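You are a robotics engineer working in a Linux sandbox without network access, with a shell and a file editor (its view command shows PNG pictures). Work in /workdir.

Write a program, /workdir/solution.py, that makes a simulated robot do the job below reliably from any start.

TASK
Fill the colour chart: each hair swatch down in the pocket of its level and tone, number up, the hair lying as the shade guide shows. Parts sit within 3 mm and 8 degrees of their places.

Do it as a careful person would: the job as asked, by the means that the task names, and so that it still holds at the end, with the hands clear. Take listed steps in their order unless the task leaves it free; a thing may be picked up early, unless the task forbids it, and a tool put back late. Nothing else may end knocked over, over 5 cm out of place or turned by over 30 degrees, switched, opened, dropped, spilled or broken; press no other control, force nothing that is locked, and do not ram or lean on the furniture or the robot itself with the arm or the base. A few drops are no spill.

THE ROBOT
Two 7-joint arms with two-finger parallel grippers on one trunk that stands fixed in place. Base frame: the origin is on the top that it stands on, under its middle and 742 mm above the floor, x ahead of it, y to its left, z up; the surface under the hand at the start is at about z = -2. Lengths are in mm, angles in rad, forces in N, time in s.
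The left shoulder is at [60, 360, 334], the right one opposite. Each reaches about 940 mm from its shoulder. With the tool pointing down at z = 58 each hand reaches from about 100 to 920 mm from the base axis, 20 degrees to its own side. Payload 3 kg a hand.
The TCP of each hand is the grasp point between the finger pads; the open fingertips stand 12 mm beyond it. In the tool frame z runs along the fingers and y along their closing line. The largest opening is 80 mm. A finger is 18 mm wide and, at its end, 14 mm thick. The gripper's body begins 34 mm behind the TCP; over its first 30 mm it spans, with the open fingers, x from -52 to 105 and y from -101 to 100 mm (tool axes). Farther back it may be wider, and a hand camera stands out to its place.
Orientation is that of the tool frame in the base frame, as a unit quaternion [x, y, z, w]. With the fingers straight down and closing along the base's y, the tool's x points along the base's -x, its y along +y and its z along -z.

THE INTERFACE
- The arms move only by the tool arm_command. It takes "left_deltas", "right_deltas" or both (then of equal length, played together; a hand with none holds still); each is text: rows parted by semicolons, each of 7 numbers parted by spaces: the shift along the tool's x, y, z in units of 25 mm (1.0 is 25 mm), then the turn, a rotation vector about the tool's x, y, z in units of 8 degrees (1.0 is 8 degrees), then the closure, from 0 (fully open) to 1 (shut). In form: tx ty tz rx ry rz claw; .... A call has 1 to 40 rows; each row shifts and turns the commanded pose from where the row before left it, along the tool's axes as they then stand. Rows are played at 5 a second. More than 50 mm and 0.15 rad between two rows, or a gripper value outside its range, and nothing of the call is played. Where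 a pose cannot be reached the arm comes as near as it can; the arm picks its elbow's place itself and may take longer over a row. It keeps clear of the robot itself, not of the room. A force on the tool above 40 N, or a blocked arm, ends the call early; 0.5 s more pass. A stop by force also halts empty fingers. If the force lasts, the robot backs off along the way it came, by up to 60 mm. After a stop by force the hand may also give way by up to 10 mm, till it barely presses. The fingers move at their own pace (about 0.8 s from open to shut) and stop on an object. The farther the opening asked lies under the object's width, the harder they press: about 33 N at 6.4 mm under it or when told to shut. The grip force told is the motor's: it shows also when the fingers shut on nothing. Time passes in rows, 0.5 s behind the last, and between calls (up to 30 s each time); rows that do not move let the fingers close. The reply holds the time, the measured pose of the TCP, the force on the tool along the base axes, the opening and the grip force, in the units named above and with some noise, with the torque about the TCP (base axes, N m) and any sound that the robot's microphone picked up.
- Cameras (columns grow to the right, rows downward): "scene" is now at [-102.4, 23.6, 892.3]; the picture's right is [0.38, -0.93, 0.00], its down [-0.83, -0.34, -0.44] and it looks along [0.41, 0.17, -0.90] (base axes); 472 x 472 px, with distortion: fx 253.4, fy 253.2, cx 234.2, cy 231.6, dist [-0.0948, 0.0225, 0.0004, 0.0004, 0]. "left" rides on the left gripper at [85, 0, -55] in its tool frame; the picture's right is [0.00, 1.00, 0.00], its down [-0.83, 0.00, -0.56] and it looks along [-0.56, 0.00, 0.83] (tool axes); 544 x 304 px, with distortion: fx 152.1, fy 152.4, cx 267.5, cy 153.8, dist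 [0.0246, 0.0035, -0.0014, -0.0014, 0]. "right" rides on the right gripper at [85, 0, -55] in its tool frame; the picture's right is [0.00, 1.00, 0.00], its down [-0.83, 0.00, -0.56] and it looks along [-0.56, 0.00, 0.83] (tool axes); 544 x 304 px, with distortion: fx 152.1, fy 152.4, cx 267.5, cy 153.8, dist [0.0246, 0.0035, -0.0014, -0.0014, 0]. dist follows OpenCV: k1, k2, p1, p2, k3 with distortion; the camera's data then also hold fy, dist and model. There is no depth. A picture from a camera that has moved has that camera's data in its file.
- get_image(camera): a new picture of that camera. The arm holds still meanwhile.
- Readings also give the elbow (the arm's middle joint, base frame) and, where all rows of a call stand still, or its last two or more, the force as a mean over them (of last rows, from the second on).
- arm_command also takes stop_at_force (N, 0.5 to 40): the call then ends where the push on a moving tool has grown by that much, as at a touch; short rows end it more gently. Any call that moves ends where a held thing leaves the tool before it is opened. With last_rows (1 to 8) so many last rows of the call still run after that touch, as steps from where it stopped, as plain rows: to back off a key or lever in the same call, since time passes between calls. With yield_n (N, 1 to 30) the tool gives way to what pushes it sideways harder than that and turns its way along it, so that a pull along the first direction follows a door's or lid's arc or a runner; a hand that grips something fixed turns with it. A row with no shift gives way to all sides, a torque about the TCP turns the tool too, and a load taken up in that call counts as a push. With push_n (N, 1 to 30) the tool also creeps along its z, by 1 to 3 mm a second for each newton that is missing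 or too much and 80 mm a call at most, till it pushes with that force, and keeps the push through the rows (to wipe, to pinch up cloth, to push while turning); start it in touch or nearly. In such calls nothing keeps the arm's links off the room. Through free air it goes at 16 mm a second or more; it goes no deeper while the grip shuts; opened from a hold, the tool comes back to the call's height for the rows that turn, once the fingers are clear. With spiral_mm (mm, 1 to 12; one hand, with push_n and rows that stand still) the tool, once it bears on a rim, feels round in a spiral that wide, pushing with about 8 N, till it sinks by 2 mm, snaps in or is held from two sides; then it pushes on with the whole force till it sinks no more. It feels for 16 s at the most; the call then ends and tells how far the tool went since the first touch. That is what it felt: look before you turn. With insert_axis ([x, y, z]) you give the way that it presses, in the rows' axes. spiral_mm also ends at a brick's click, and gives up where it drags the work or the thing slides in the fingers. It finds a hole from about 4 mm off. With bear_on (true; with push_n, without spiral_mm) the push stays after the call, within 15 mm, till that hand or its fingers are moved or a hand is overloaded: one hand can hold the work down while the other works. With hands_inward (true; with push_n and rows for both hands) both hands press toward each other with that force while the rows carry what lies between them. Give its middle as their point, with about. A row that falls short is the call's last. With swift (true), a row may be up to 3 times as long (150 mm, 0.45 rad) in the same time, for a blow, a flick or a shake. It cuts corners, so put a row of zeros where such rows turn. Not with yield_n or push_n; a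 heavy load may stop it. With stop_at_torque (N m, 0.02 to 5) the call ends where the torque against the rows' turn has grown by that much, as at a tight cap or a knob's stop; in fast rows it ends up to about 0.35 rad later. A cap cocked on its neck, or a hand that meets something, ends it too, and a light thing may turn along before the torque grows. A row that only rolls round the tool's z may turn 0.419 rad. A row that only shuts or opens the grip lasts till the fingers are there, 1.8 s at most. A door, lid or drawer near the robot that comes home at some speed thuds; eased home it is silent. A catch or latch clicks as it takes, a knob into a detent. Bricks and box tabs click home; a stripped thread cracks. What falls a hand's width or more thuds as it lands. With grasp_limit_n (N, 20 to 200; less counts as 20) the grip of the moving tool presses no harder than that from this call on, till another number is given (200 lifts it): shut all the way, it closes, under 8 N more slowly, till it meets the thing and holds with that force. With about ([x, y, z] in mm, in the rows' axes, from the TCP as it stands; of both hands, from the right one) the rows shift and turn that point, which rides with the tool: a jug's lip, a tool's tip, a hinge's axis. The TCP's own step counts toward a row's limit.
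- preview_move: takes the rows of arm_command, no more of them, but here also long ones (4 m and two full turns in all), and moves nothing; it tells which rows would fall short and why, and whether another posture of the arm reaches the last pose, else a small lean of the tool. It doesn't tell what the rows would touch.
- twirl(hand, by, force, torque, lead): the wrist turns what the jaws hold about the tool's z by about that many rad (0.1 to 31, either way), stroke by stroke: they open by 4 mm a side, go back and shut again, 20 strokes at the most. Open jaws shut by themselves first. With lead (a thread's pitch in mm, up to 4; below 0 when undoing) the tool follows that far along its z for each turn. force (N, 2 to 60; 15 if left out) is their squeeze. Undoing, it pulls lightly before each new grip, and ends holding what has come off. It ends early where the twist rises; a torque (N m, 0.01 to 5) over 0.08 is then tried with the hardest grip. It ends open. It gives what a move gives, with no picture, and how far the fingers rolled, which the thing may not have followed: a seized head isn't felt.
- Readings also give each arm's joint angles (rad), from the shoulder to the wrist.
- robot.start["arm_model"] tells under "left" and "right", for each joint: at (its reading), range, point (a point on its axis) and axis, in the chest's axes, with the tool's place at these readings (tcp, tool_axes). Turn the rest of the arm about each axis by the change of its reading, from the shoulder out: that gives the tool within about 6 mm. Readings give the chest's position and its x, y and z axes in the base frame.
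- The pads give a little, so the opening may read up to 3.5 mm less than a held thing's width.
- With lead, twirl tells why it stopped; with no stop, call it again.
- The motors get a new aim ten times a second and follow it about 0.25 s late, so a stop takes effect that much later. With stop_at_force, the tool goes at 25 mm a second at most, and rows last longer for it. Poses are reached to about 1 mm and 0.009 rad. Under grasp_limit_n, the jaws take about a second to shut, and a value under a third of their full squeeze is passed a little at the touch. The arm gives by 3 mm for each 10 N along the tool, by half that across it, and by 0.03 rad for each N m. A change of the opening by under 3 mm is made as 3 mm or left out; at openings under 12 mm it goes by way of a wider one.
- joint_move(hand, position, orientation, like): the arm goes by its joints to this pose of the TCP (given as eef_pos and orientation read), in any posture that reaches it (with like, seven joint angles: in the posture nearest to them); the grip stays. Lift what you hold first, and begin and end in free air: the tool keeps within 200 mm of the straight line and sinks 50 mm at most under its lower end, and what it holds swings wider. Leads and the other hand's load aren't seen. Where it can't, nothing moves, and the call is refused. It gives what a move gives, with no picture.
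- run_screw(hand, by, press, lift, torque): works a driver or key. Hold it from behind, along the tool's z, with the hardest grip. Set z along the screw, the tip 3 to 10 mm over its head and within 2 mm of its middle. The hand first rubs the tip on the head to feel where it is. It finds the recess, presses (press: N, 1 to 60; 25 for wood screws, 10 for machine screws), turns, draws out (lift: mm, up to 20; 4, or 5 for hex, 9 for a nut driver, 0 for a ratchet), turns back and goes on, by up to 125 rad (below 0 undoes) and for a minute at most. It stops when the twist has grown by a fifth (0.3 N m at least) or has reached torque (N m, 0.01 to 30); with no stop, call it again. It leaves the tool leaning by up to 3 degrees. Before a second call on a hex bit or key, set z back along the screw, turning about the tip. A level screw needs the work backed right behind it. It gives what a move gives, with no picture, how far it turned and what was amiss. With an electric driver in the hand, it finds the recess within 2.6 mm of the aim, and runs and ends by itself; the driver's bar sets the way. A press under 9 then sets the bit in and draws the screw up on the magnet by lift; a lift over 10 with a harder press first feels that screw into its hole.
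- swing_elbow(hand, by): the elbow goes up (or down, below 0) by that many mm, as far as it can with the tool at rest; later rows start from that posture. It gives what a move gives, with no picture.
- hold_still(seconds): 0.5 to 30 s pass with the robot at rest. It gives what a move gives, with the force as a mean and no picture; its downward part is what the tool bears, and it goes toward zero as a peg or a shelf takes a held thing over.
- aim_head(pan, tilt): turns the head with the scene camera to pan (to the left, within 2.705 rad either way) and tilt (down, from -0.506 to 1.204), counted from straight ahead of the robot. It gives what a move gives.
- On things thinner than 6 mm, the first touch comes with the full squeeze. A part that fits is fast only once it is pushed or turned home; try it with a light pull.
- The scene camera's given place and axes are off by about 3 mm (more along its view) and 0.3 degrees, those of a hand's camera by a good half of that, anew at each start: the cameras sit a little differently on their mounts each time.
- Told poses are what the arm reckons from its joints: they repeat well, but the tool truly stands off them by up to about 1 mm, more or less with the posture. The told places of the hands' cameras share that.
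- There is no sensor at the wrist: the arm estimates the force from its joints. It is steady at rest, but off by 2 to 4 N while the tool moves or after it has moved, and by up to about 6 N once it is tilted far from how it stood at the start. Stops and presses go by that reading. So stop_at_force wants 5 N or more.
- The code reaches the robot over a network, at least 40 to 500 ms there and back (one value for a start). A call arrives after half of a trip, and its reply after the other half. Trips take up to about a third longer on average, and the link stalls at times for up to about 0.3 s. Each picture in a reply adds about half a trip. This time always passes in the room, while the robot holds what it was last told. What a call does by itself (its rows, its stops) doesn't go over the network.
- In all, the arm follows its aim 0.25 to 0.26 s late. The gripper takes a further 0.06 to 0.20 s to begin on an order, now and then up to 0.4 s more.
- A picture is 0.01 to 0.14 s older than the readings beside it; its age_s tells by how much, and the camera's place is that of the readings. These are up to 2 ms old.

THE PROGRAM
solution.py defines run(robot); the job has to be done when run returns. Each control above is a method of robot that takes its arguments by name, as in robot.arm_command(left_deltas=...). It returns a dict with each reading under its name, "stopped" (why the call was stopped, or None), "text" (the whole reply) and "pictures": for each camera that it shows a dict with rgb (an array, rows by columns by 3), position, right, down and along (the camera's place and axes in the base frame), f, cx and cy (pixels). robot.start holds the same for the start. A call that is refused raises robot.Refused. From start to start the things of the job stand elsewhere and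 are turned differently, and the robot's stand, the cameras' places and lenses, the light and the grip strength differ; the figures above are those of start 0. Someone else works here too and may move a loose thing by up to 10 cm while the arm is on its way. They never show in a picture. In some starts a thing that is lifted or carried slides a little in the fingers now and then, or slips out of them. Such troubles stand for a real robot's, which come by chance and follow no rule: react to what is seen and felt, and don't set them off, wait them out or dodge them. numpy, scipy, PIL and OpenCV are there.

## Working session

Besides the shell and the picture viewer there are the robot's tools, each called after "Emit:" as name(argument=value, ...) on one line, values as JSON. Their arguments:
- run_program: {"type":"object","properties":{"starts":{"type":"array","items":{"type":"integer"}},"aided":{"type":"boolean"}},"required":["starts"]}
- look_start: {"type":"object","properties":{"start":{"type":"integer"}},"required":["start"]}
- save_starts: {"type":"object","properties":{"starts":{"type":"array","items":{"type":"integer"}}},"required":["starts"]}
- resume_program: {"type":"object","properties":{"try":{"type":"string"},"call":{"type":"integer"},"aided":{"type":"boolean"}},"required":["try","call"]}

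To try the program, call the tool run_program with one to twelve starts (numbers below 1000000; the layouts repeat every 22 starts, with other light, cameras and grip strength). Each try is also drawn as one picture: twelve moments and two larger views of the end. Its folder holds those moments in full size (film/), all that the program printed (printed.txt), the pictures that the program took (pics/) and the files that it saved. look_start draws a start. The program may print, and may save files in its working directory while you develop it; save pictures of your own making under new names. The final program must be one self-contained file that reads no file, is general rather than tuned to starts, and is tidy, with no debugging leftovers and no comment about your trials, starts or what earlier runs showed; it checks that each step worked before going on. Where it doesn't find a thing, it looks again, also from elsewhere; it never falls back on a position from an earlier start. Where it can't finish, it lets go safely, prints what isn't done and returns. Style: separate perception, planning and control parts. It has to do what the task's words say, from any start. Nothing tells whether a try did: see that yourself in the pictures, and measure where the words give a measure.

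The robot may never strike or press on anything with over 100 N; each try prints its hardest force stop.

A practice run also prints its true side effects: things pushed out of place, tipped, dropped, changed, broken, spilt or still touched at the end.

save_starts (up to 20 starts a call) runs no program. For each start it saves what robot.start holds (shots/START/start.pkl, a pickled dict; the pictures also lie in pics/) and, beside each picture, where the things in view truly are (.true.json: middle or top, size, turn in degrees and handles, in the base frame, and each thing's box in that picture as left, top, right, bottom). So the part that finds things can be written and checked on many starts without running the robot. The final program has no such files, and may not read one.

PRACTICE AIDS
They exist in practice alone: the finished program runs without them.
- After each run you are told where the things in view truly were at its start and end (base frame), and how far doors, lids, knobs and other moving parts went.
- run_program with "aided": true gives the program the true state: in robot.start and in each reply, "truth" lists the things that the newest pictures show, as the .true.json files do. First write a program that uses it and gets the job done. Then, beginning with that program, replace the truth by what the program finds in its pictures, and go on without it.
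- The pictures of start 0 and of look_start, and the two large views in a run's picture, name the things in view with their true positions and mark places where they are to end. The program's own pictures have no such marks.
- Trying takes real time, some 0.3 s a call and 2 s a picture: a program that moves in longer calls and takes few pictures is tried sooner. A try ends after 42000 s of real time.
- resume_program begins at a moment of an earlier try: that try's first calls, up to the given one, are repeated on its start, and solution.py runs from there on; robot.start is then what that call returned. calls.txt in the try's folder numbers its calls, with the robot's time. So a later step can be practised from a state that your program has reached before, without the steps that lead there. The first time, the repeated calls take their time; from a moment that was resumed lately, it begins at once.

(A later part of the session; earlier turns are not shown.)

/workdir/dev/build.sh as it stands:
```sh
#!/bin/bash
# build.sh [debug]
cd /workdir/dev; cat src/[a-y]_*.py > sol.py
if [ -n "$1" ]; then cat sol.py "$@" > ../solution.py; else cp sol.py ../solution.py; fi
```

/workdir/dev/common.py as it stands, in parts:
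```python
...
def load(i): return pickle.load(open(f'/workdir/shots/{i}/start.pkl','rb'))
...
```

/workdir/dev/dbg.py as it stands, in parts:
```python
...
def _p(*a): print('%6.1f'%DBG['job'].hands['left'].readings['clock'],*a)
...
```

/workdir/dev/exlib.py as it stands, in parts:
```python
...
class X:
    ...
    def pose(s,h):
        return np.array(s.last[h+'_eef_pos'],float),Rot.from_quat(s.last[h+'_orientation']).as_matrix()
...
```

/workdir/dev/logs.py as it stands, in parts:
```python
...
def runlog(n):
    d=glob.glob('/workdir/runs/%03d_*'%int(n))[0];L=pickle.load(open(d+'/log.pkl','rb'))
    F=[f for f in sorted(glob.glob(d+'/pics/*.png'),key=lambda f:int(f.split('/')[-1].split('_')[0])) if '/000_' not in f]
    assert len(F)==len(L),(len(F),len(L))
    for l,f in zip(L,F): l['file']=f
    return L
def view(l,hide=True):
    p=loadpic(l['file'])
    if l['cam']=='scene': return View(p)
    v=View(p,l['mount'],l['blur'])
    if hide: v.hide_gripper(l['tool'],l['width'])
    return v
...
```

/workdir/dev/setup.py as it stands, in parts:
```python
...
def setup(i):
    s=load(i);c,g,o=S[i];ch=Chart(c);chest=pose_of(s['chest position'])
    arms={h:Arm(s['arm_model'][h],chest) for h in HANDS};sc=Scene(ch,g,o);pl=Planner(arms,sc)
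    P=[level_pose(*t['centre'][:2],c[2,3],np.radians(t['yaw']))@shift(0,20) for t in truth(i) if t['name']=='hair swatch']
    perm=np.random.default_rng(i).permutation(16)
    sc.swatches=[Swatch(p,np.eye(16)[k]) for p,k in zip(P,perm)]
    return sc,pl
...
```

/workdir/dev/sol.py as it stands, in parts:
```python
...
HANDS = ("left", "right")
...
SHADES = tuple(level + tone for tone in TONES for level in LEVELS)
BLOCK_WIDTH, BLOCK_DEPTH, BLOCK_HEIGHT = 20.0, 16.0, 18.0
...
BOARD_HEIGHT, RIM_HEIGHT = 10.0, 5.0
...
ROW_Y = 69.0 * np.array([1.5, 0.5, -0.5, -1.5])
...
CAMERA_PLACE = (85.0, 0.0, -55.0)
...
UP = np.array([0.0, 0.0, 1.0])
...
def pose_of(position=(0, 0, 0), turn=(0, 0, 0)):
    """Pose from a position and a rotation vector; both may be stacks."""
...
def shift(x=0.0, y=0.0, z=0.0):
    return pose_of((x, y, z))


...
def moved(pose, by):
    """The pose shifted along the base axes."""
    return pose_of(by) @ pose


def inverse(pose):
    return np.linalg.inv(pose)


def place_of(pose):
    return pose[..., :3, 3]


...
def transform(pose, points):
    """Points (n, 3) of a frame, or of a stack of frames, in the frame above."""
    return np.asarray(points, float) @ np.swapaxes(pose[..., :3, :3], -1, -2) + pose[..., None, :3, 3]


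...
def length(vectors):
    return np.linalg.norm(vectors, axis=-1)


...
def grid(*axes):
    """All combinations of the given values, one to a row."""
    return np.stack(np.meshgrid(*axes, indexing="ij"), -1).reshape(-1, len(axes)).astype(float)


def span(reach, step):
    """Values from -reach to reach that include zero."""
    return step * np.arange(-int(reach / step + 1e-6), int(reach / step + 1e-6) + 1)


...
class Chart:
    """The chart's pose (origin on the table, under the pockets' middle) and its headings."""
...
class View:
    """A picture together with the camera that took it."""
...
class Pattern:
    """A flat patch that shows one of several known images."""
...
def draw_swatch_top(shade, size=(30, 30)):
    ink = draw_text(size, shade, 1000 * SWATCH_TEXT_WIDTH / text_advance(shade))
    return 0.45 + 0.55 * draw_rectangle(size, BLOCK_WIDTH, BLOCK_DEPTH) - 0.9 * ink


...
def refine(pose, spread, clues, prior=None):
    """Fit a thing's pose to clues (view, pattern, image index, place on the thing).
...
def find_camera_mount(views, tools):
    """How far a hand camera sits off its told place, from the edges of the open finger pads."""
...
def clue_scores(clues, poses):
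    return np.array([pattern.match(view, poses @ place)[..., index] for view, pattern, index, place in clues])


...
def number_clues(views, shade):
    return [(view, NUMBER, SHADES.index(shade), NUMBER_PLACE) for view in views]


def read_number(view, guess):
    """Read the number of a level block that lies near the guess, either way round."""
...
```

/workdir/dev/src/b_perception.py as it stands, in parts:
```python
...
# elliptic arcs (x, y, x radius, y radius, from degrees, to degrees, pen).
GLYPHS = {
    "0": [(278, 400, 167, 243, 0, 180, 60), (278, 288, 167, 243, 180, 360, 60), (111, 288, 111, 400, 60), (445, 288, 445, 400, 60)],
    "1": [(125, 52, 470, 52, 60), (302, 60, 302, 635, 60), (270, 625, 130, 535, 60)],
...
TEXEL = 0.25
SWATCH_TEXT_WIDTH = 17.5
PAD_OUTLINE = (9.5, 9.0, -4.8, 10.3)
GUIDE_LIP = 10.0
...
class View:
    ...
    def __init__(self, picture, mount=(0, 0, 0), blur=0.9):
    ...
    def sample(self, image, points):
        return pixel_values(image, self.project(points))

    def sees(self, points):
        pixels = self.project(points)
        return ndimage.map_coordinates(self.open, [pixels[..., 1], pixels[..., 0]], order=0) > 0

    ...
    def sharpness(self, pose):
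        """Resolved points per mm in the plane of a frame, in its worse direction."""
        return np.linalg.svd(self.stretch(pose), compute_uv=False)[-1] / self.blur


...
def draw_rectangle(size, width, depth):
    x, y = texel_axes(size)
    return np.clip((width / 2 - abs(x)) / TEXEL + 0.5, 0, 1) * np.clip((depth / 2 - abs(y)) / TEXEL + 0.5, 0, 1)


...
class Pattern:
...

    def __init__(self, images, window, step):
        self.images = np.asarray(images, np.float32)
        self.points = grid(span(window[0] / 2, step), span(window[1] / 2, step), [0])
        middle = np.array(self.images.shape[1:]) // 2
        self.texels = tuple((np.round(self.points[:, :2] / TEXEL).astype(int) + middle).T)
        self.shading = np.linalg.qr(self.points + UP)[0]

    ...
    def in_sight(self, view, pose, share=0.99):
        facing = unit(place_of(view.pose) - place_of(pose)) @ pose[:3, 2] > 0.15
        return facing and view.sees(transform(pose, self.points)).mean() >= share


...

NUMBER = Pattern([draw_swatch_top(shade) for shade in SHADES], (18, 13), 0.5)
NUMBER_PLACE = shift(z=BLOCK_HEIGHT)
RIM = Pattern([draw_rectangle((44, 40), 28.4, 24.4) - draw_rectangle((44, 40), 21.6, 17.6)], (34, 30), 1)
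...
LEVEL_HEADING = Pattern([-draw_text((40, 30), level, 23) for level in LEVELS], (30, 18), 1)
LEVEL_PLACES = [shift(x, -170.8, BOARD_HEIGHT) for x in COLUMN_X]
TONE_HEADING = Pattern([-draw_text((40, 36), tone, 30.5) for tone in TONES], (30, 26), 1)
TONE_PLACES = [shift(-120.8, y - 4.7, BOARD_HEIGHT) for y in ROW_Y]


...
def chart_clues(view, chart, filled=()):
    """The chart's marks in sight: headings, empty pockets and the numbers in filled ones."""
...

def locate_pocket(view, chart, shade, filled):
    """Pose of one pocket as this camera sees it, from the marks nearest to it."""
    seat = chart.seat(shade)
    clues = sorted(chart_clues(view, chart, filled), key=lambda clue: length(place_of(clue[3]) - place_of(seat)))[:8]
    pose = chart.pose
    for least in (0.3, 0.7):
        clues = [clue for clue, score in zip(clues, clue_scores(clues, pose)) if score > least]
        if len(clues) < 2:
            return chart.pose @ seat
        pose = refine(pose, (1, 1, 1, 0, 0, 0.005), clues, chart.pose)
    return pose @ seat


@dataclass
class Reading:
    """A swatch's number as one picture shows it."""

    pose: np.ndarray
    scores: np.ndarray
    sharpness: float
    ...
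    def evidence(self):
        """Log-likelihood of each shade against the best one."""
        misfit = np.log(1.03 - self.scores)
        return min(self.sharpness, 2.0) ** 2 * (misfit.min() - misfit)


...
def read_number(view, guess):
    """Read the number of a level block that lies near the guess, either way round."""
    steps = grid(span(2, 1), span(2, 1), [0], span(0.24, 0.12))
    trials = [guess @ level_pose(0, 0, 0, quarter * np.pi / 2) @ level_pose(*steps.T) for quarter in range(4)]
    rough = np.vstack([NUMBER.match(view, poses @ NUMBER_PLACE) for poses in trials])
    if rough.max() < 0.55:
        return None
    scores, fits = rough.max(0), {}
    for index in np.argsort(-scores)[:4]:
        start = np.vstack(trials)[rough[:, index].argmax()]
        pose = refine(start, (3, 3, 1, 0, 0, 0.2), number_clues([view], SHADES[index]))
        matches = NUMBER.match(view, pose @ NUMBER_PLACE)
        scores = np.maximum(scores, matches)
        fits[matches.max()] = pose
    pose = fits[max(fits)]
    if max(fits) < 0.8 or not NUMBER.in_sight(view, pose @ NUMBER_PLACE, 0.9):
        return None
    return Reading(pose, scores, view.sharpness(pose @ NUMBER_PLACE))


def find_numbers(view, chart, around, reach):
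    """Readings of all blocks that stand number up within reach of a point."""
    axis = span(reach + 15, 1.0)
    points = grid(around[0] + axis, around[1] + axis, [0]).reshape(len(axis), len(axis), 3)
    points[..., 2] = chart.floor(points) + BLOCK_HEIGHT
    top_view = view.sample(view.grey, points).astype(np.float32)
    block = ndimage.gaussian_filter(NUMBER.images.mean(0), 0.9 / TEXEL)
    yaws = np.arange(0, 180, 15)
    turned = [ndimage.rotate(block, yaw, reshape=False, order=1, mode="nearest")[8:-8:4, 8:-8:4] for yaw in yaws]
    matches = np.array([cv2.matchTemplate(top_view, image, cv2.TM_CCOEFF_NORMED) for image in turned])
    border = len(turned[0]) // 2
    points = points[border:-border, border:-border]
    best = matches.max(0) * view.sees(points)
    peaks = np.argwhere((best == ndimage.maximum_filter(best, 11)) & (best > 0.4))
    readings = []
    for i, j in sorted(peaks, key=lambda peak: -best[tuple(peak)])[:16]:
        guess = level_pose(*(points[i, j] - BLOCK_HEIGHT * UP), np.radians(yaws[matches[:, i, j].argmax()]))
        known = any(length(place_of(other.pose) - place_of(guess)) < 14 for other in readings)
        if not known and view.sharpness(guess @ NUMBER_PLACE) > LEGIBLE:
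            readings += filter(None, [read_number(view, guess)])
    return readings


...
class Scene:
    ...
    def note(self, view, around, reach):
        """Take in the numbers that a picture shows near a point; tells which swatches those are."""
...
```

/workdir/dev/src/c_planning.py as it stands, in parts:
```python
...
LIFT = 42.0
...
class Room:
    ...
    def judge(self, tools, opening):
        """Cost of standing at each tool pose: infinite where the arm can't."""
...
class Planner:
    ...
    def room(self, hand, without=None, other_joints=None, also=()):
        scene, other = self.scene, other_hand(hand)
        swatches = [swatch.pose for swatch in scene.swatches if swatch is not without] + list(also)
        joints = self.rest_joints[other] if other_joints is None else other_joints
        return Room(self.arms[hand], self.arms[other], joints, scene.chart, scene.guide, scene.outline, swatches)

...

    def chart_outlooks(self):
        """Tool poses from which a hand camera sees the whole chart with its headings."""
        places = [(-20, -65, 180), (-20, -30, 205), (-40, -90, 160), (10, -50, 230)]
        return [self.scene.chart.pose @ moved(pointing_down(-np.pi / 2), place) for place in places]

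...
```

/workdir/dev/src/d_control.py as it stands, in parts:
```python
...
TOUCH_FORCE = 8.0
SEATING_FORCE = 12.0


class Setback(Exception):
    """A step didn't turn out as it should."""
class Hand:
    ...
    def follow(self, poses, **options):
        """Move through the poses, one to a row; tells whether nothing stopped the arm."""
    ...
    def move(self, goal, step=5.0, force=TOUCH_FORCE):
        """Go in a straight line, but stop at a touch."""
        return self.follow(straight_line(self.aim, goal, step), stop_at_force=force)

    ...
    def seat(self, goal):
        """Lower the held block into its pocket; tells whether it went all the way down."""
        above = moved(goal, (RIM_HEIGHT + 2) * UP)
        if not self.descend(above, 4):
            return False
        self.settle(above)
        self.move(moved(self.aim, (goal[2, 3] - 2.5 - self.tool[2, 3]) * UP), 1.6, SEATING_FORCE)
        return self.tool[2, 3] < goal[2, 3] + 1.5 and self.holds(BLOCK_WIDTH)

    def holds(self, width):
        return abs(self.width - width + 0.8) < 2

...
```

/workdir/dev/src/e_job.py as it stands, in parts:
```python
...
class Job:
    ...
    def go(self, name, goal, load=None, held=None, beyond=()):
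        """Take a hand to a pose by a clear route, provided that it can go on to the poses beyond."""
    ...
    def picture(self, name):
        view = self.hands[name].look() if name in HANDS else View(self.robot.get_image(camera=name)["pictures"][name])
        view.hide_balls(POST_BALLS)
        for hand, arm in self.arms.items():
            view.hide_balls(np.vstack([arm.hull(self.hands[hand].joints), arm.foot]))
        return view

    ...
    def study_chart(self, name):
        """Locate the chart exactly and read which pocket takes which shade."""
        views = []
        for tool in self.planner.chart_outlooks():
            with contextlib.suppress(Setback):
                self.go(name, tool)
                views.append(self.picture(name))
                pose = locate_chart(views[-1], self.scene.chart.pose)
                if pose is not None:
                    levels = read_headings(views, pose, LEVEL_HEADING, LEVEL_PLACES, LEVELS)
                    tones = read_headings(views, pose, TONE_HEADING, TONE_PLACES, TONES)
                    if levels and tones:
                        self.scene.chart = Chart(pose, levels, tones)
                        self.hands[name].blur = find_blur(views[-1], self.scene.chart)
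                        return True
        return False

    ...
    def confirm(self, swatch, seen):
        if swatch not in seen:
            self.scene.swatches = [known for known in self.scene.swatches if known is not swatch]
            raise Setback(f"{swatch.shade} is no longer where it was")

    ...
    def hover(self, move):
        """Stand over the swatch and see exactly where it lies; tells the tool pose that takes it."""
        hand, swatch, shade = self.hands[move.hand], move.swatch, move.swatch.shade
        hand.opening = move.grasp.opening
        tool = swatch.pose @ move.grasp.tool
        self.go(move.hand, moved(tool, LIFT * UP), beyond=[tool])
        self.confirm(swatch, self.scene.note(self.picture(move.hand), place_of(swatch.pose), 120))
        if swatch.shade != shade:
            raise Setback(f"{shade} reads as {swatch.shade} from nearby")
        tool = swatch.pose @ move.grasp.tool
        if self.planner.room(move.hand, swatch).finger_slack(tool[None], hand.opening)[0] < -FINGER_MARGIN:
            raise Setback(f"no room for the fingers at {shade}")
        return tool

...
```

View /workdir/tmp/a.png

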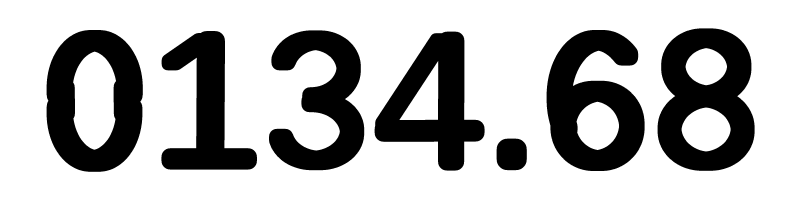

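```bash
cd /workdir/dev; cat > tmp1.py <<'EOF'
from logs import *
import sol
L=runlog(10)+runlog(9)[-7:]
for f,gam in (('g1',1),('g2',2.2),('g2',1)):
    sol.GLYPHS=eval('{'+''.join(open(f'../tmp/{f}.txt').readlines()[5:])+'}');sol.SWATCH_TEXT_WIDTH=17.6
    for win in ((18,13),(17,11),(18,11)):
      sol.NUMBER=Pattern([draw_swatch_top(shade) for shade in SHADES], win, 0.5);R=[];H=[]
      for l in L:
        for n in l['notes']:
            if n[0]=='read' and l['phase']!='close':
                v=view(l);v.grey=v.grey**gam;P=n[1].copy();P[2,3]=-5.2;r=read_number(v,P);s=np.sort(r.scores);R.append((r.sharpness,s[-1],(1-s[-2])/(1-s[-1]),r.pose[2,3],r.scores.argmax()==n[2].argmax()))
            if n[0]=='held':
                v=view(l);v.grey=v.grey**gam;P=l['tool']@n[1];c=number_clues([v],n[2]);F=refine(P,(.5,3,0,0,0,.02),c);H.append((clue_scores(c,F)[0],(inverse(P)@F)[1,3]))
      R=np.array(R);print(f,gam,win,'far',R[R[:,0]<1.35].mean(0).round(3)*[1,100,1,1,1],'near',R[R[:,0]>1.35].mean(0)*[1,100,1,1,1],'min ratio',np.sort(R[:,2])[:4],'zsd',R[:,3].std().round(2),np.array(H).T.ravel())
EOF
python tmp1.py; cat > tmp2.py <<'EOF'
from logs import *
import sol
def tool(s,h): return pose_of(s[h+'_eef_pos'],Rotation.from_quat(s[h+'_orientation']).as_rotvec())
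for po in ((9.5,9,-4.8,10.3),(9.0,9,-4.8,10.3),(9.0,9,-4.5,10.6),(8.8,8.8,-4.5,10.5)):
  sol.PAD_OUTLINE=po;M=[]
  for i in range(22):
    s=load(i)
    for h in HANDS:
        v=View(s['pictures'][h]);m=find_camera_mount([v],[tool(s,h)]);M.append(place_of(inverse(tool(s,h))@v.pose@pose_of(m)))
  M=np.array(M);print(po,M[::2].mean(0),M[1::2].mean(0),M.std(0),M[9])
EOF
python tmp2.py
```

```text
(9.5, 9, -4.8, 10.3) [ 85.47   0.41 -54.69] [ 85.93   0.32 -55.29] [1.26 1.12 1.86] [ 86.63   2.42 -57.73]
(9.0, 9, -4.8, 10.3) [ 85.03   0.4  -54.5 ] [ 85.5    0.33 -55.11] [1.27 1.12 1.85] [ 86.3    2.42 -57.54]
(9.0, 9, -4.5, 10.6) [ 85.03   0.4  -54.21] [ 85.5    0.33 -54.81] [1.27 1.12 1.85] [ 86.3    2.42 -57.24]
(8.8, 8.8, -4.5, 10.5) [ 84.56   0.4  -53.94] [ 84.99   0.33 -54.54] [1.26 1.12 1.85] [ 85.83   2.43 -56.99]Traceback (most recent call last):
  File "/workdir/dev/tmp1.py", line 11, in <module>
    v=view(l);v.grey=v.grey**gam;P=n[1].copy();P[2,3]=-5.2;r=read_number(v,P);s=np.sort(r.scores);R.append((r.sharpness,s[-1],(1-s[-2])/(1-s[-1]),r.pose[2,3],r.scores.argmax()==n[2].argmax()))
                                                                                        ^^^^^^^^
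AttributeError: 'NoneType' object has no attribute 'scores'
```

```bash
cd /workdir/dev; sed -i 's/PAD_OUTLINE = (9.5, 9.0, -4.8, 10.3)/PAD_OUTLINE = (8.9, 9.0, -4.8, 10.3)/' src/b_perception.py; sed -i 's/r=read_number(v,P);s=/r=read_number(v,P) or print("none",n[3]) or r;s=/' tmp1.py; python tmp1.py
```

```text
none 1.2864402838633289
g1 1 (18, 13) far [ 1.2  97.2   3.79 -6.03  1.  ] near [ 1.92 98.25  5.25 -5.48  1.  ] min ratio [1.78 1.93 2.45 2.47] zsd 0.7 [ 0.76  0.82  0.83  0.83 -0.47  0.01  0.4   0.11]
none 1.2864402838633289
g1 1 (17, 11) far [ 1.19 97.9   5.37 -5.19  1.  ] near [ 1.9  98.6   6.75 -4.94  1.  ] min ratio [2.15 2.41 2.83 3.38] zsd 0.46 [ 0.9   0.9   0.91  0.9  -0.18  0.02  0.42  0.14]
none 1.2864402838633289
g1 1 (18, 11) far [ 1.19 97.3   4.54 -5.7   1.  ] near [ 1.89 98.27  5.57 -5.29  1.  ] min ratio [1.79 1.98 2.7  2.91] zsd 0.61 [ 0.86  0.86  0.87  0.87 -0.18  0.02  0.44  0.15]
none 1.2864402838633289
g2 2.2 (18, 13) far [ 1.2  96.8   3.09 -6.31  1.  ] near [ 1.92 98.11  4.3  -5.64  1.  ] min ratio [1.73 1.79 1.93 1.97] zsd 0.77 [ 0.63  0.73  0.73  0.73 -0.89 -0.16  0.25 -0.04]
none 1.2864402838633289
g2 2.2 (17, 11) far [ 1.19 97.8   4.83 -5.12  1.  ] near [ 1.9  98.71  6.3  -4.88  1.  ] min ratio [2.09 2.45 2.66 2.79] zsd 0.47 [ 0.84  0.85  0.85  0.86 -0.21 -0.02  0.38  0.08]
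none 1.2864402838633289
g2 2.2 (18, 11) far [ 1.19 97.1   3.9  -5.79  1.  ] near [ 1.89 98.2   4.68 -5.4   1.  ] min ratio [1.76 2.02 2.16 2.27] zsd 0.67 [ 0.79  0.8   0.81  0.81 -0.2  -0.01  0.4   0.09]
none 1.2864402838633289
g2 1 (18, 13) far [ 1.2  97.    3.38 -6.41  1.  ] near [ 1.92 98.09  4.51 -5.81  1.  ] min ratio [1.83 1.88 2.03 2.14] zsd 0.76 [ 0.77  0.82  0.83  0.83 -0.45  0.02  0.44  0.12]
none 1.2864402838633289
g2 1 (17, 11) far [ 1.19 97.8   5.01 -5.35  1.  ] near [ 1.89 98.43  5.53 -5.2   1.  ] min ratio [2.28 2.32 2.73 2.93] zsd 0.48 [ 0.9   0.9   0.91  0.91 -0.18  0.01  0.42  0.14]
none 1.2864402838633289
g2 1 (18, 11) far [ 1.2  97.3   4.07 -5.78  1.  ] near [ 1.92 98.08  4.82 -5.65  1.  ] min ratio [1.85 1.92 2.49 2.61] zsd 0.64 [ 0.86  0.86  0.87  0.87 -0.18  0.02  0.44  0.15]
```

```bash
cd /workdir/dev; python - <<'EOF'
p='src/b_perception.py';s=open(p).read()
a=s.index('GLYPHS = {\n')+11;b=s.index('}\nNIB')
s=s[:a]+'''    "0": [(278, 402, 173, 243, 0, 180, 60), (278, 286, 173, 243, 180, 360, 60), (110, 286, 110, 402, 74), (446, 286, 446, 402, 74)],
    "1": [(122, 52, 467, 52, 68), (301, 60, 301, 635, 71), (264, 638, 111, 537, 42)],
    "3": [(271, 505, 165, 140, -89, 164, 58), (274, 189, 179, 145, -165, 94, 62)],
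    "4": [(392, 47, 392, 637, 66), (339, 646, 60, 226, 28), (78, 192, 490, 192, 69)],
    "6": [(289, 217, 172, 174, 0, 360, 61), (296, 358, 197, 288, 47, 211, 58)],
    "8": [(278, 513, 164, 143, 0, 360, 53), (278, 199, 182, 160, 0, 360, 54)],
    ".": [(139, 58, 139, 91, 85)],
'''+s[b:]
s=s.replace('SWATCH_TEXT_WIDTH = 17.5','SWATCH_TEXT_WIDTH = 17.6').replace('(18, 13), 0.5)','(17, 11), 0.5, shadows=True)')
s=s.replace('def __init__(self, images, window, step):','def __init__(self, images, window, step, shadows=False):')
s=s.replace('np.linalg.qr(self.points + UP)[0]','np.linalg.qr(np.hstack([self.points + UP] + shadows * [self.points[:, :1] ** 2]))[0]')
open(p,'w').write(s)
EOF
./build.sh; sed -i "s/(('g1',1),('g2',2.2),('g2',1))/(('g1',1),)/; s/((18,13),(17,11),(18,11))/((17,11),(17,12),(16,11),(17,10))/; s/win, 0.5)/win, 0.5,True)/" tmp1.py; python tmp1.py
cat > tmp2.py <<'EOF'
from logs import *
L=runlog(10);T=[];O=collections.defaultdict(list)
G=grid(np.arange(-155,110,.25),np.arange(-185,130,.25),[10]).reshape(1060,-1,3);A=0;Wt=1e-9
for l in L:
    if l['phase']=='rim':
        v=view(l);ch=Chart(l['chart']);cl=[c for c in chart_clues(v,ch) if v.sharpness(ch.pose@c[3])>.9];P=refine(ch.pose,(3,3,3,.005,.005,.02),[c for c in cl if c[1] is RIM])
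        for c in cl:
            Q=P@c[3];d=place_of(inverse(P)@refine(P,(3,3,0,0,0,0),[c]))[:2];cam=place_of(inverse(Q)@v.pose)
            O[('rim',) if c[1] is RIM else ('L' if c[1] is LEVEL_HEADING else 'T',c[2])].append((*d,*cam[:2]/cam[2],clue_scores([c],P@shift(*d))[0]))
        w=v.sees(transform(P,G))*np.exp(-length(transform(P,G)-place_of(v.pose))/15);A=A+w*v.sample(v.grey,transform(P,G));Wt=Wt+w
for k,o in O.items():
    o=np.array(o);print(k,len(o),o.mean(0),o.std(0),*([np.polyfit(o[:,2+i],o[:,i],1) for i in (0,1)] if len(o)>3 else []))
A=A/Wt;cv2.imwrite('../tmp/a.png',np.clip(A.T[::-1]*1.4,0,255).astype(np.uint8))
pr=A[590:650].mean(0);y=G[0,:,1]
for y0 in ROW_Y-54:
    k=abs(y-y0)<2.1;print(y0,(pr[k]-pr[k].max()).round())
EOF
python tmp2.py
```

```text
none 1.2864402838633289
g1 1 (17, 11) far [ 1.19 97.9   5.51 -5.25  1.  ] near [ 1.9  98.58  6.76 -4.97  1.  ] min ratio [2.04 2.51 2.85 3.29] zsd 0.47 [ 0.94  0.96  0.97  0.96 -0.2  -0.02  0.39  0.1 ]
none 1.2864402838633289
g1 1 (17, 12) far [ 1.19 98.    5.27 -5.38  1.  ] near [ 1.9  98.63  6.58 -4.99  1.  ] min ratio [2.05 2.49 2.8  3.24] zsd 0.48 [ 0.9   0.93  0.94  0.93 -0.38 -0.08  0.33  0.04]
none 1.2864402838633289
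g1 1 (16, 11) far [ 1.19 98.    5.96 -5.02  1.  ] near [ 1.9  98.55  7.01 -4.97  1.  ] min ratio [2.09 2.54 2.89 3.33] zsd 0.47 [ 0.94  0.96  0.96  0.96 -0.2  -0.01  0.39  0.1 ]
none 1.2864402838633289
g1 1 (17, 10) far [ 1.19 97.8   5.52 -5.24  1.  ] near [ 1.9  98.49  6.91 -4.98  1.  ] min ratio [2.06 2.52 2.9  3.34] zsd 0.47 [ 0.95  0.97  0.97  0.97 -0.11  0.05  0.45  0.16]
('L', 0) 1 [-0.08 -0.85  0.42 -0.2   0.98] [0. 0. 0. 0. 0.]
('L', 1) 1 [-0.48 -0.69 -0.01 -0.2   0.99] [0. 0. 0. 0. 0.]
('L', 2) 1 [-0.6  -0.7  -0.44 -0.2   0.98] [0. 0. 0. 0. 0.]
('L', 3) 1 [-1.03 -0.55 -0.87 -0.2   0.98] [0. 0. 0. 0. 0.]
('T', 3) 3 [-0.38 -0.1   0.76 -0.02  0.98] [0.23 0.14 0.22 0.66 0.  ]
('rim',) 82 [ 0.01 -0.   -0.12 -0.01  0.84] [0.17 0.13 0.64 0.65 0.05] [-0.16 -0.01] [-0.1 -0. ]
('T', 2) 6 [-0.31 -0.12  0.84  0.04  0.97] [0.16 0.18 0.39 0.65 0.01] [ 0.26 -0.52] [-0.05 -0.11]
('T', 1) 6 [-0.33  0.13  0.98  0.04  0.98] [0.19 0.13 0.57 0.65 0.  ] [ 0.19 -0.52] [-0.03  0.13]
('T', 0) 3 [-0.4  -0.    0.78  0.1   0.96] [0.28 0.07 0.2  0.67 0.01]
49.5 [ -5.  -6. -11. -18. -23. -25. -22. -15.  -8.  -2.  -2.  -1.  -1.  -1.  -1.  -1.   0.]
-19.5 [ -5.  -9. -15. -20. -24. -21. -16. -11.  -6.  -3.  -2.  -1.  -1.  -1.  -0.  -0.   0.]
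-88.5 [ -4.  -9. -14. -19. -23. -25. -20. -12.  -6.  -4.  -2.  -1.  -0.  -0.  -0.  -0.   0.]
-157.5 [-14. -22. -25. -25. -26. -19. -11.  -3.  -2.  -1.  -1.  -1.  -1.  -1.  -0.  -0.   0.]
```

View /workdir/tmp/a.png

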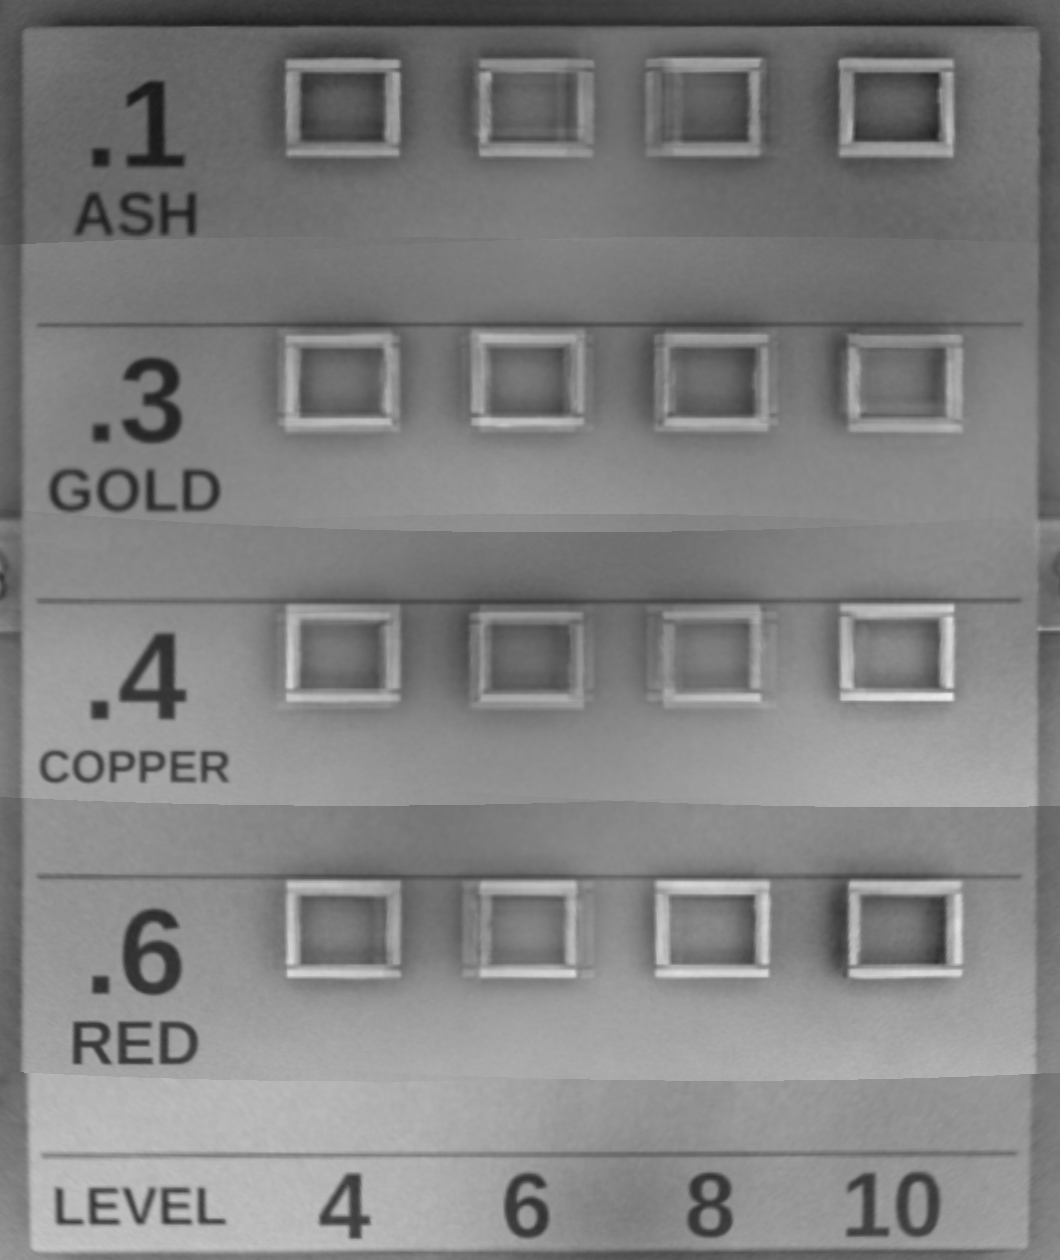

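```bash
cd /workdir/dev
python - <<'EOF'
p='src/b_perception.py';s=open(p).read()
s=s.replace('shift(x, -170.8, BOARD','shift(x - 0.5, -171, BOARD').replace('shift(-120.8, y - 4.7, BOARD_HEIGHT) for y in ROW_Y]\n','''shift(-121.1, y - 4.7, BOARD_HEIGHT) for y in ROW_Y]
RULE = Pattern([-draw_rectangle((20, 16), 30, 0.7)], (10, 6), 0.5)
RULE_PLACES = [shift(x, y - 54.85, BOARD_HEIGHT) for x in span(92, 46) for y in ROW_Y]
''')
old=s[s.index('def locate_pocket'):s.index('@dataclass\nclass Reading')]
new='''def locate_pocket(view, chart, shade, filled):
    """Pose of one pocket as this camera sees it, from the marks between it and the camera."""
    seat = chart.seat(shade)
    middle = (place_of(seat) + place_of(inverse(chart.pose) @ view.pose)) / 2
    clues = chart_clues(view, chart, filled)
    clues += [(view, RULE, 0, place) for place in RULE_PLACES if RULE.in_sight(view, chart.pose @ place)]
    clues = [clue for clue in clues if length((place_of(clue[3]) - middle)[:2]) < 105]
    if sum(clue[1] not in (NUMBER, RULE) for clue in clues) >= 2:
        clues = [clue for clue in clues if clue[1] is not NUMBER]
    pose = chart.pose
    for least in (-1, 0.7):
        clues = [clue for clue, score in zip(clues, clue_scores(clues, pose)) if score > least]
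        if len(clues) < 2:
            return chart.pose @ seat
        pose = refine(pose, (1, 1, 1, 0, 0, 0.005), clues, chart.pose)
    return pose @ seat


'''
s=s.replace(old,new).replace('max(fits) < 0.8','max(fits) < 0.88').replace('np.log(1.03 - self.scores)','np.log(1.02 - self.scores)')
open(p,'w').write(s)

p='src/d_control.py';s=open(p).read()
s=s.replace('''        return self.tool[2, 3] < goal[2, 3] + 1.5 and self.holds(BLOCK_WIDTH)
''','''        if self.tool[2, 3] > goal[2, 3] + SEAT_TOLERANCE and self.holds(BLOCK_WIDTH):
            self.follow([self.aim] * 2, push_n=TOUCH_FORCE, spiral_mm=3, insert_axis=(-self.aim[2, :3]).tolist())
            self.aim = self.tool
        return self.tool[2, 3] < goal[2, 3] + SEAT_TOLERANCE and self.holds(BLOCK_WIDTH)
''').replace('SEATING_FORCE = 12.0\n','SEATING_FORCE = 12.0\nSEAT_TOLERANCE = 1.5\n')
open(p,'w').write(s)

p='src/e_job.py';s=open(p).read()
old=s[s.index("        self.go(move.hand, moved(tool, LIFT * UP), beyond=[tool])"):s.index("        if self.planner.room(move.hand, swatch).finger_slack")]
new='''        views = []
        for stand in self.planner.stands_over(move):
            self.go(move.hand, stand, beyond=[moved(tool, LIFT * UP), tool])
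            views.append(self.picture(move.hand))
            self.confirm(swatch, self.scene.note(views[-1], place_of(swatch.pose), 120 if len(views) == 1 else 30))
        if swatch.shade != shade:
            raise Setback(f"{shade} reads as {swatch.shade} from nearby")
        swatch.pose = refine(swatch.pose, (3, 3, 1, 0, 0, 0.2), number_clues(views, shade))
        tool = swatch.pose @ move.grasp.tool
'''
s=s.replace(old,new);open(p,'w').write(s)

p='src/c_planning.py';s=open(p).read()
s=s.replace('''    def chart_outlooks(self):''','''    def stands_over(self, move):
        """Where to look from before taking a swatch: the camera over it if there is room, then the fingers."""
        hover = moved(move.swatch.pose @ move.grasp.tool, LIFT * UP)
        aside = (place_of(move.swatch.pose) - transform(hover, [CAMERA_PLACE])[0]) * (1, 1, 0)
        way = moved(hover, np.linspace(0, 0.9, 7)[:, None] * aside)
        costs = self.room(move.hand).judge(way, move.grasp.opening)
        clear = way[np.maximum.accumulate(costs) < costs[0] + 1]
        return [clear[-1], hover] if len(clear) > 2 and length(aside) > 30 else [hover]

    def chart_outlooks(self):''')
open(p,'w').write(s)
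p='dbg.py';s=open(p).read()
s=s.replace("            return r\n        return g","            if 'spiral_mm' in a: _p('   SPIRAL',r['text'][r['text'].index('right_elbow'):][30:400])\n            return r\n        return g")
open(p,'w').write(s)
EOF
./build.sh dbg.py
```

```text
(no output)
```

Emit:
run_program(starts=[4,25,38,2], aided=true)

```text
start 4: the program ran to its end; ended at 320 s after 214 calls; force stops 0; side effects: cc swatch is still touched; picture: runs/011_start4/film.png
truly, at the start (base frame, mm): hair swatch middle [519.0, -273.0, 4.0], turned 116.0 degrees; hair swatch middle [444.0, -196.0, 4.0], turned -47.0 degrees; hair swatch middle [401.0, 339.0, 4.0], turned 28.0 degrees; hair swatch middle [339.0, -255.0, 4.0], turned -1.0 degrees; hair swatch middle [439.0, 241.0, 4.0], turned 58.0 degrees; hair swatch middle [415.0, -291.0, 4.0], turned 32.0 degrees; hair swatch middle [145.0, -14.0, 4.0], turned 63.0 degrees; hair swatch middle [169.0, 113.0, 4.0], turned 19.0 degrees; hair swatch middle [260.0, 292.0, 4.0], turned -52.0 degrees; hair swatch middle [552.0, 148.0, 4.0], turned 84.0 degrees; hair swatch middle [151.0, -93.0, 4.0], turned -55.0 degrees; hair swatch middle [524.0, 234.0, 4.0], turned -66.0 degrees; hair swatch middle [235.0, -221.0, 4.0], turned 145.0 degrees; hair swatch middle [254.0, 168.0, 4.0], turned -128.0 degrees; hair swatch middle [297.0, -416.0, 4.0], turned -166.0 degrees; hair swatch middle [588.0, 299.0, 4.0], turned 72.0 degrees
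truly, at the end (base frame, mm): hair swatch middle [482.0, 42.0, 14.0], turned -92.0 degrees; hair swatch middle [532.0, -218.0, 4.0], turned -62.0 degrees; hair swatch middle [480.0, -50.0, 14.0], turned -91.0 degrees; hair swatch middle [339.0, -255.0, 4.0], turned -1.0 degrees; hair swatch middle [414.0, 44.0, 14.0], turned -92.0 degrees; hair swatch middle [413.0, -3.0, 14.0], turned -92.0 degrees; hair swatch middle [145.0, -14.0, 4.0], turned 63.0 degrees; hair swatch middle [410.0, -94.0, 14.0], turned -91.0 degrees; hair swatch middle [344.0, 46.0, 14.0], turned -91.0 degrees; hair swatch middle [343.0, 0.0, 14.0], turned -92.0 degrees; hair swatch middle [151.0, -93.0, 4.0], turned -55.0 degrees; hair swatch middle [341.0, -92.0, 46.0], turned -93.0 degrees; hair swatch middle [235.0, -221.0, 4.0], turned 145.0 degrees; hair swatch middle [254.0, 168.0, 4.0], turned -128.0 degrees; hair swatch middle [297.0, -416.0, 4.0], turned -166.0 degrees; hair swatch middle [588.0, 299.0, 4.0], turned 72.0 degrees
d from two sides; the commanded pose is now 
 319.2    seat False [ 1.82  0.72 -3.14] F [0.7 0.5 0.6] 19.2
Setback: 10.4 doesn't go into its pocket.
Traceback (most recent call last):
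  File "solution.py", line 1555, in fill_chart
    getattr(self, move.kind)(move)
    ~~~~~~~~~~~~~~~~~~~~~~~~^^^^^^
  File "solution.py", line 1582, in g
    r=f(self,*a,**k)
  File "solution.py", line 1513, in insert
    raise Setback(f"{swatch.shade} doesn't go into its pocket")
<run_path>.Setback: 10.4 doesn't go into its pocket

During handling of the above exception, another exception occurred:

Traceback (most recent call last):
  File "solution.py", line 1624, in run
    try: _run(_R(robot))
         ~~~~^^^^^^^^^^^
  File "solution.py", line 1567, in run
    job.fill_chart()
    ~~~~~~~~~~~~~~^^
  File "solution.py", line 1560, in fill_chart
    self.recover()
    ~~~~~~~~~~~~^^
  File "solution.py", line 1539, in recover
    raise RuntimeError("holding")
RuntimeError: holding

cpu 45 pics 51
.

start 25: the program ran to its end; ended at 1480 s after 886 calls; force stops 12, the hardest at 166 N; side effects: none; picture: runs/011_start25/film.png
truly, at the start (base frame, mm): hair swatch middle [249.0, -299.0, 2.0], turned -73.0 degrees; hair swatch middle [519.0, -182.0, 2.0], turned 148.0 degrees; hair swatch middle [294.0, 261.0, 2.0], turned -15.0 degrees; hair swatch middle [405.0, -241.0, 2.0], turned -160.0 degrees; hair swatch middle [164.0, 143.0, 2.0], turned -10.0 degrees; hair swatch middle [415.0, -377.0, 2.0], turned 8.0 degrees; hair swatch middle [412.0, 223.0, 2.0], turned 109.0 degrees; hair swatch middle [235.0, 166.0, 2.0], turned 178.0 degrees; hair swatch middle [386.0, 337.0, 2.0], turned -112.0 degrees; hair swatch middle [491.0, -298.0, 2.0], turned -70.0 degrees; hair swatch middle [116.0, 224.0, 2.0], turned -172.0 degrees; hair swatch middle [310.0, -229.0, 2.0], turned 26.0 degrees; hair swatch middle [484.0, 256.0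, 2.0], turned 108.0 degrees; hair swatch middle [328.0, -423.0, 2.0], turned -29.0 degrees; hair swatch middle [258.0, 373.0, 2.0], turned -23.0 degrees; shade guide middle [670.0, 15.0, 126.0], turned -84.0 degrees
truly, at the end (base frame, mm): hair swatch middle [457.0, 46.0, 12.0], turned -83.0 degrees; hair swatch middle [462.0, 0.0, 12.0], turned -83.0 degrees; hair swatch middle [467.0, -45.0, 12.0], turned -83.0 degrees; hair swatch middle [473.0, -91.0, 12.0], turned -83.0 degrees; hair swatch middle [388.0, 38.0, 12.0], turned -84.0 degrees; hair swatch middle [225.0, -449.0, 2.0], turned 19.0 degrees; hair swatch middle [398.0, -53.0, 12.0], turned -83.0 degrees; hair swatch middle [404.0, -99.0, 12.0], turned -83.0 degrees; hair swatch middle [319.0, 29.0, 12.0], turned -83.0 degrees; hair swatch middle [325.0, -16.0, 12.0], turned -83.0 degrees; hair swatch middle [330.0, -62.0, 12.0], turned -83.0 degrees; hair swatch middle [336.0, -107.0, 12.0], turned -83.0 degrees; hair swatch middle [250.0, 22.0, 12.0], turned -83.0 degrees; hair swatch middle [255.0, -24.0, 12.0], turned -83.0 degrees; hair swatch middle [261.0, -70.0, 12.0], turned -83.0 degrees; hair swatch middle [266.0, -116.0, 12.0], turned -84.0 degrees
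58.1 #871 look [76. -8.  3.] 170.0
1459.8    read  0.2s
1459.8 #874 look [76. -8.  3.] 170.0
1461.4    read  0.1s
1461.4 #877 look [76. -8.  3.] 170.0
1463.0    read  0.1s
1463.0 search done {'8.6'} 15
1463.0 #880 DRAG 6.3 left cost 5.1 [ 219.1 -429.9   -6.6] 19.0 h-165 p44 [ 293.6 -335.9   -6.6] 19.0
1470.5    read  1.6s
Setback: 6.3 is no longer where it was.
1473.9    STOP #886 stopped in row 21 (left hand): the arm was blocked (forearm on something outside); the commanded pose is now the measured one [326.7, 155.6, 368.5] [1.6, -0.6, 0.4] 0.0
Traceback (most recent call last):
  File "solution.py", line 1624, in run
    try: _run(_R(robot))
         ~~~~^^^^^^^^^^^
  File "solution.py", line 1568, in run
    job.park()
    ~~~~~~~~^^
  File "solution.py", line 1368, in park
    self.go(name, pose)
    ~~~~~~~^^^^^^^^^^^^
  File "solution.py", line 1359, in go
    raise Setback("the arm was stopped on its way")
<run_path>.Setback: the arm was stopped on its way

cpu 450 pics 241
.

start 38: the program ran to its end; ended at 935 s after 582 calls; force stops 2, the hardest at 44 N; side effects: none; picture: runs/011_start38/film.png
truly, at the start (base frame, mm): hair swatch middle [500.0, -89.0, 2.0], turned 141.0 degrees; hair swatch middle [397.0, -135.0, 2.0], turned 60.0 degrees; hair swatch middle [301.0, 398.0, 2.0], turned -140.0 degrees; hair swatch middle [189.0, -283.0, 2.0], turned -96.0 degrees; hair swatch middle [415.0, 508.0, 2.0], turned -169.0 degrees; hair swatch middle [208.0, -183.0, 2.0], turned 53.0 degrees; hair swatch middle [465.0, -200.0, 2.0], turned 88.0 degrees; hair swatch middle [557.0, 274.0, 2.0], turned 71.0 degrees; hair swatch middle [370.0, 391.0, 2.0], turned 9.0 degrees; hair swatch middle [146.0, 239.0, 2.0], turned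 162.0 degrees; hair swatch middle [325.0, -346.0, 2.0], turned 20.0 degrees; hair swatch middle [311.0, -90.0, 2.0], turned 114.0 degrees; hair swatch middle [471.0, 274.0, 2.0], turned 4.0 degrees; hair swatch middle [167.0, -13.0, 2.0], turned -36.0 degrees; hair swatch middle [371.0, 292.0, 2.0], turned -78.0 degrees; shade guide middle [700.0, 65.0, 125.0], turned -94.0 degrees
truly, at the end (base frame, mm): hair swatch middle [487.0, 130.0, 12.0], turned -94.0 degrees; hair swatch middle [484.0, 84.0, 12.0], turned -94.0 degrees; hair swatch middle [481.0, 38.0, 12.0], turned -95.0 degrees; hair swatch middle [189.0, -283.0, 2.0], turned -96.0 degrees; hair swatch middle [419.0, 135.0, 12.0], turned -94.0 degrees; hair swatch middle [415.0, 89.0, 12.0], turned -94.0 degrees; hair swatch middle [412.0, 44.0, 12.0], turned -94.0 degrees; hair swatch middle [408.0, -2.0, 12.0], turned -94.0 degrees; hair swatch middle [349.0, 140.0, 12.0], turned -94.0 degrees; hair swatch middle [346.0, 94.0, 12.0], turned -94.0 degrees; hair swatch middle [343.0, 48.0, 12.0], turned -94.0 degrees; hair swatch middle [209.0, 512.0, 2.0], turned 169.0 degrees; hair swatch middle [281.0, 145.0, 12.0], turned -94.0 degrees; hair swatch middle [278.0, 99.0, 12.0], turned -95.0 degrees; hair swatch middle [274.0, 54.0, 12.0], turned -94.0 degrees; hair swatch middle [271.0, 7.0, 12.0], turned -94.0 degrees
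 p30 [ 265.8 -266.    -8.2] -96.5
 857.8    read 10.1(0.98/1.3/1.1) 1.4s
 860.5    read  0.4s
Setback: 10.1 is no longer where it was.
 861.9 SEARCH 1
 869.7 #550 look [ 198. -280.  -10.] 65.0
 876.9    read 10.1(0.99/1.6/2.9) 1.2s
 876.9 search done set() 16
 876.9 #553 DRAG 10.1 left cost 4.0 [ 208.7 -284.8   -8.2] -96.6 h-105 p30 [ 265.7 -266.    -8.2] -96.6
 887.1    read 10.1(0.98/1.3/1.3) 1.8s
 890.3    read  0.4s
Setback: 10.1 is no longer where it was.
 891.7 SEARCH 1
 897.4 #565 look [ 198. -280.  -10.] 65.0
 905.2    read 10.1(0.99/1.7/3.0) 1.2s
 905.2 search done set() 16
 905.2 #568 DRAG 10.1 left cost 4.0 [ 209.  -284.8   -7.9] -96.2 h-105 p30 [ 266.  -266.    -7.9] -96.2
 914.4    read 10.1(0.98/1.3/1.3) 1.8s
 917.6    read  0.4s
Setback: 10.1 is no longer where it was.
 919.0 #575 DRAG 10.4 left cost 5.3 [205.1 492.   -7.9] 169.3 h45 p44 [322.6 355.6  -7.9] 169.3
 927.0    read  1.6s
Setback: 10.4 is no longer where it was.
Not done: {'10.4', '10.1'}
cpu 176 pics 153
.

start 2: the program ran to its end; ended at 628 s after 378 calls; force stops 0; side effects: none; picture: runs/011_start2/film.png
truly, at the start (base frame, mm): hair swatch middle [295.0, -269.0, 4.0], turned 77.0 degrees; hair swatch middle [112.0, -211.0, 4.0], turned -12.0 degrees; hair swatch middle [356.0, 333.0, 4.0], turned 78.0 degrees; hair swatch middle [430.0, -184.0, 4.0], turned -148.0 degrees; hair swatch middle [517.0, 187.0, 4.0], turned -98.0 degrees; hair swatch middle [171.0, -126.0, 4.0], turned -59.0 degrees; hair swatch middle [508.0, -171.0, 4.0], turned 114.0 degrees; hair swatch middle [218.0, 177.0, 4.0], turned -32.0 degrees; hair swatch middle [588.0, 199.0, 4.0], turned -171.0 degrees; hair swatch middle [366.0, 224.0, 4.0], turned -31.0 degrees;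 hair swatch middle [507.0, -280.0, 4.0], turned 145.0 degrees; hair swatch middle [503.0, 410.0, 4.0], turned -178.0 degrees; hair swatch middle [341.0, -204.0, 4.0], turned 106.0 degrees; hair swatch middle [521.0, 335.0, 4.0], turned 66.0 degrees; hair swatch middle [385.0, -355.0, 4.0], turned 138.0 degrees; hair swatch middle [346.0, 420.0, 4.0], turned 83.0 degrees
truly, at the end (base frame, mm): hair swatch middle [505.0, 53.0, 14.0], turned -100.0 degrees; hair swatch middle [497.0, 9.0, 14.0], turned -100.0 degrees; hair swatch middle [490.0, -37.0, 14.0], turned -100.0 degrees; hair swatch middle [483.0, -82.0, 14.0], turned -100.0 degrees; hair swatch middle [437.0, 65.0, 14.0], turned -99.0 degrees; hair swatch middle [430.0, 20.0, 14.0], turned -100.0 degrees; hair swatch middle [422.0, -25.0, 14.0], turned -100.0 degrees; hair swatch middle [415.0, -70.0, 14.0], turned -100.0 degrees; hair swatch middle [369.0, 77.0, 14.0], turned -99.0 degrees; hair swatch middle [361.0, 31.0, 14.0], turned -100.0 degrees; hair swatch middle [353.0, -14.0, 14.0], turned -100.0 degrees; hair swatch middle [346.0, -59.0, 14.0], turned -100.0 degrees; hair swatch middle [302.0, 88.0, 14.0], turned -100.0 degrees; hair swatch middle [294.0, 43.0, 14.0], turned -100.0 degrees; hair swatch middle [286.0, -2.0, 14.0], turned -100.0 degrees; hair swatch middle [278.0, -47.0, 14.0], turned -100.0 degrees
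l's z of: [5.061, -2.269]
the left tool went since the first touch: [-0.6, 1.0, -2.9]
chest position: [0.1, 0.2, 333.9]
chest axes: [[1.0, 0.0, 0.0], [0.0, 1.0, 0.0], [0.0, 0.0, 1.0]]
head pan, tilt: [0.112, 1.11]
stopped in row 2 (left hand): it sank and bears again, or is held from two sides; the commanded pose is now the 
 578.4    seat True [-0.12  0.67 -0.42] F [ 0.   0.3 -0.7] 19.2
 581.2    read 4.4(0.98/1.6/4.0) 0.3s
 581.2 #352 DRAG 6.1 left cost 4.6 [ 116.2 -191.3   -4.2] -12.1 h60 p-15 [ 140.7 -174.1   -4.2] -12.1
 589.8    read 6.1(0.98/2.0/3.6) 0.8s
 591.9    read 6.1(0.97/1.4/1.2) 0.3s
 598.8    read 6.1(0.97/1.4/1.2) 0.5s
 598.8 #362 INSERT 6.1 left cost 1.0 [ 140.1 -174.    -4. ] -12.2 h90 p0 
 601.5    read 6.1(0.98/1.5/1.8) 0.7s
 612.5    held [-0.34  0.5  -0.17] [ 1.32 -0.34  0.4 ] [0.75] [0.95] 
 612.5    pocket [-1.33 -0.22  0.59]
 616.9    seat True [ 0.09  0.04 -1.36] F [-0.2  3.2  7.3] 19.2
 620.1    read 6.1(0.98/1.6/1.7) 0.5s
Not done: set()
cpu 84 pics 86
.
```

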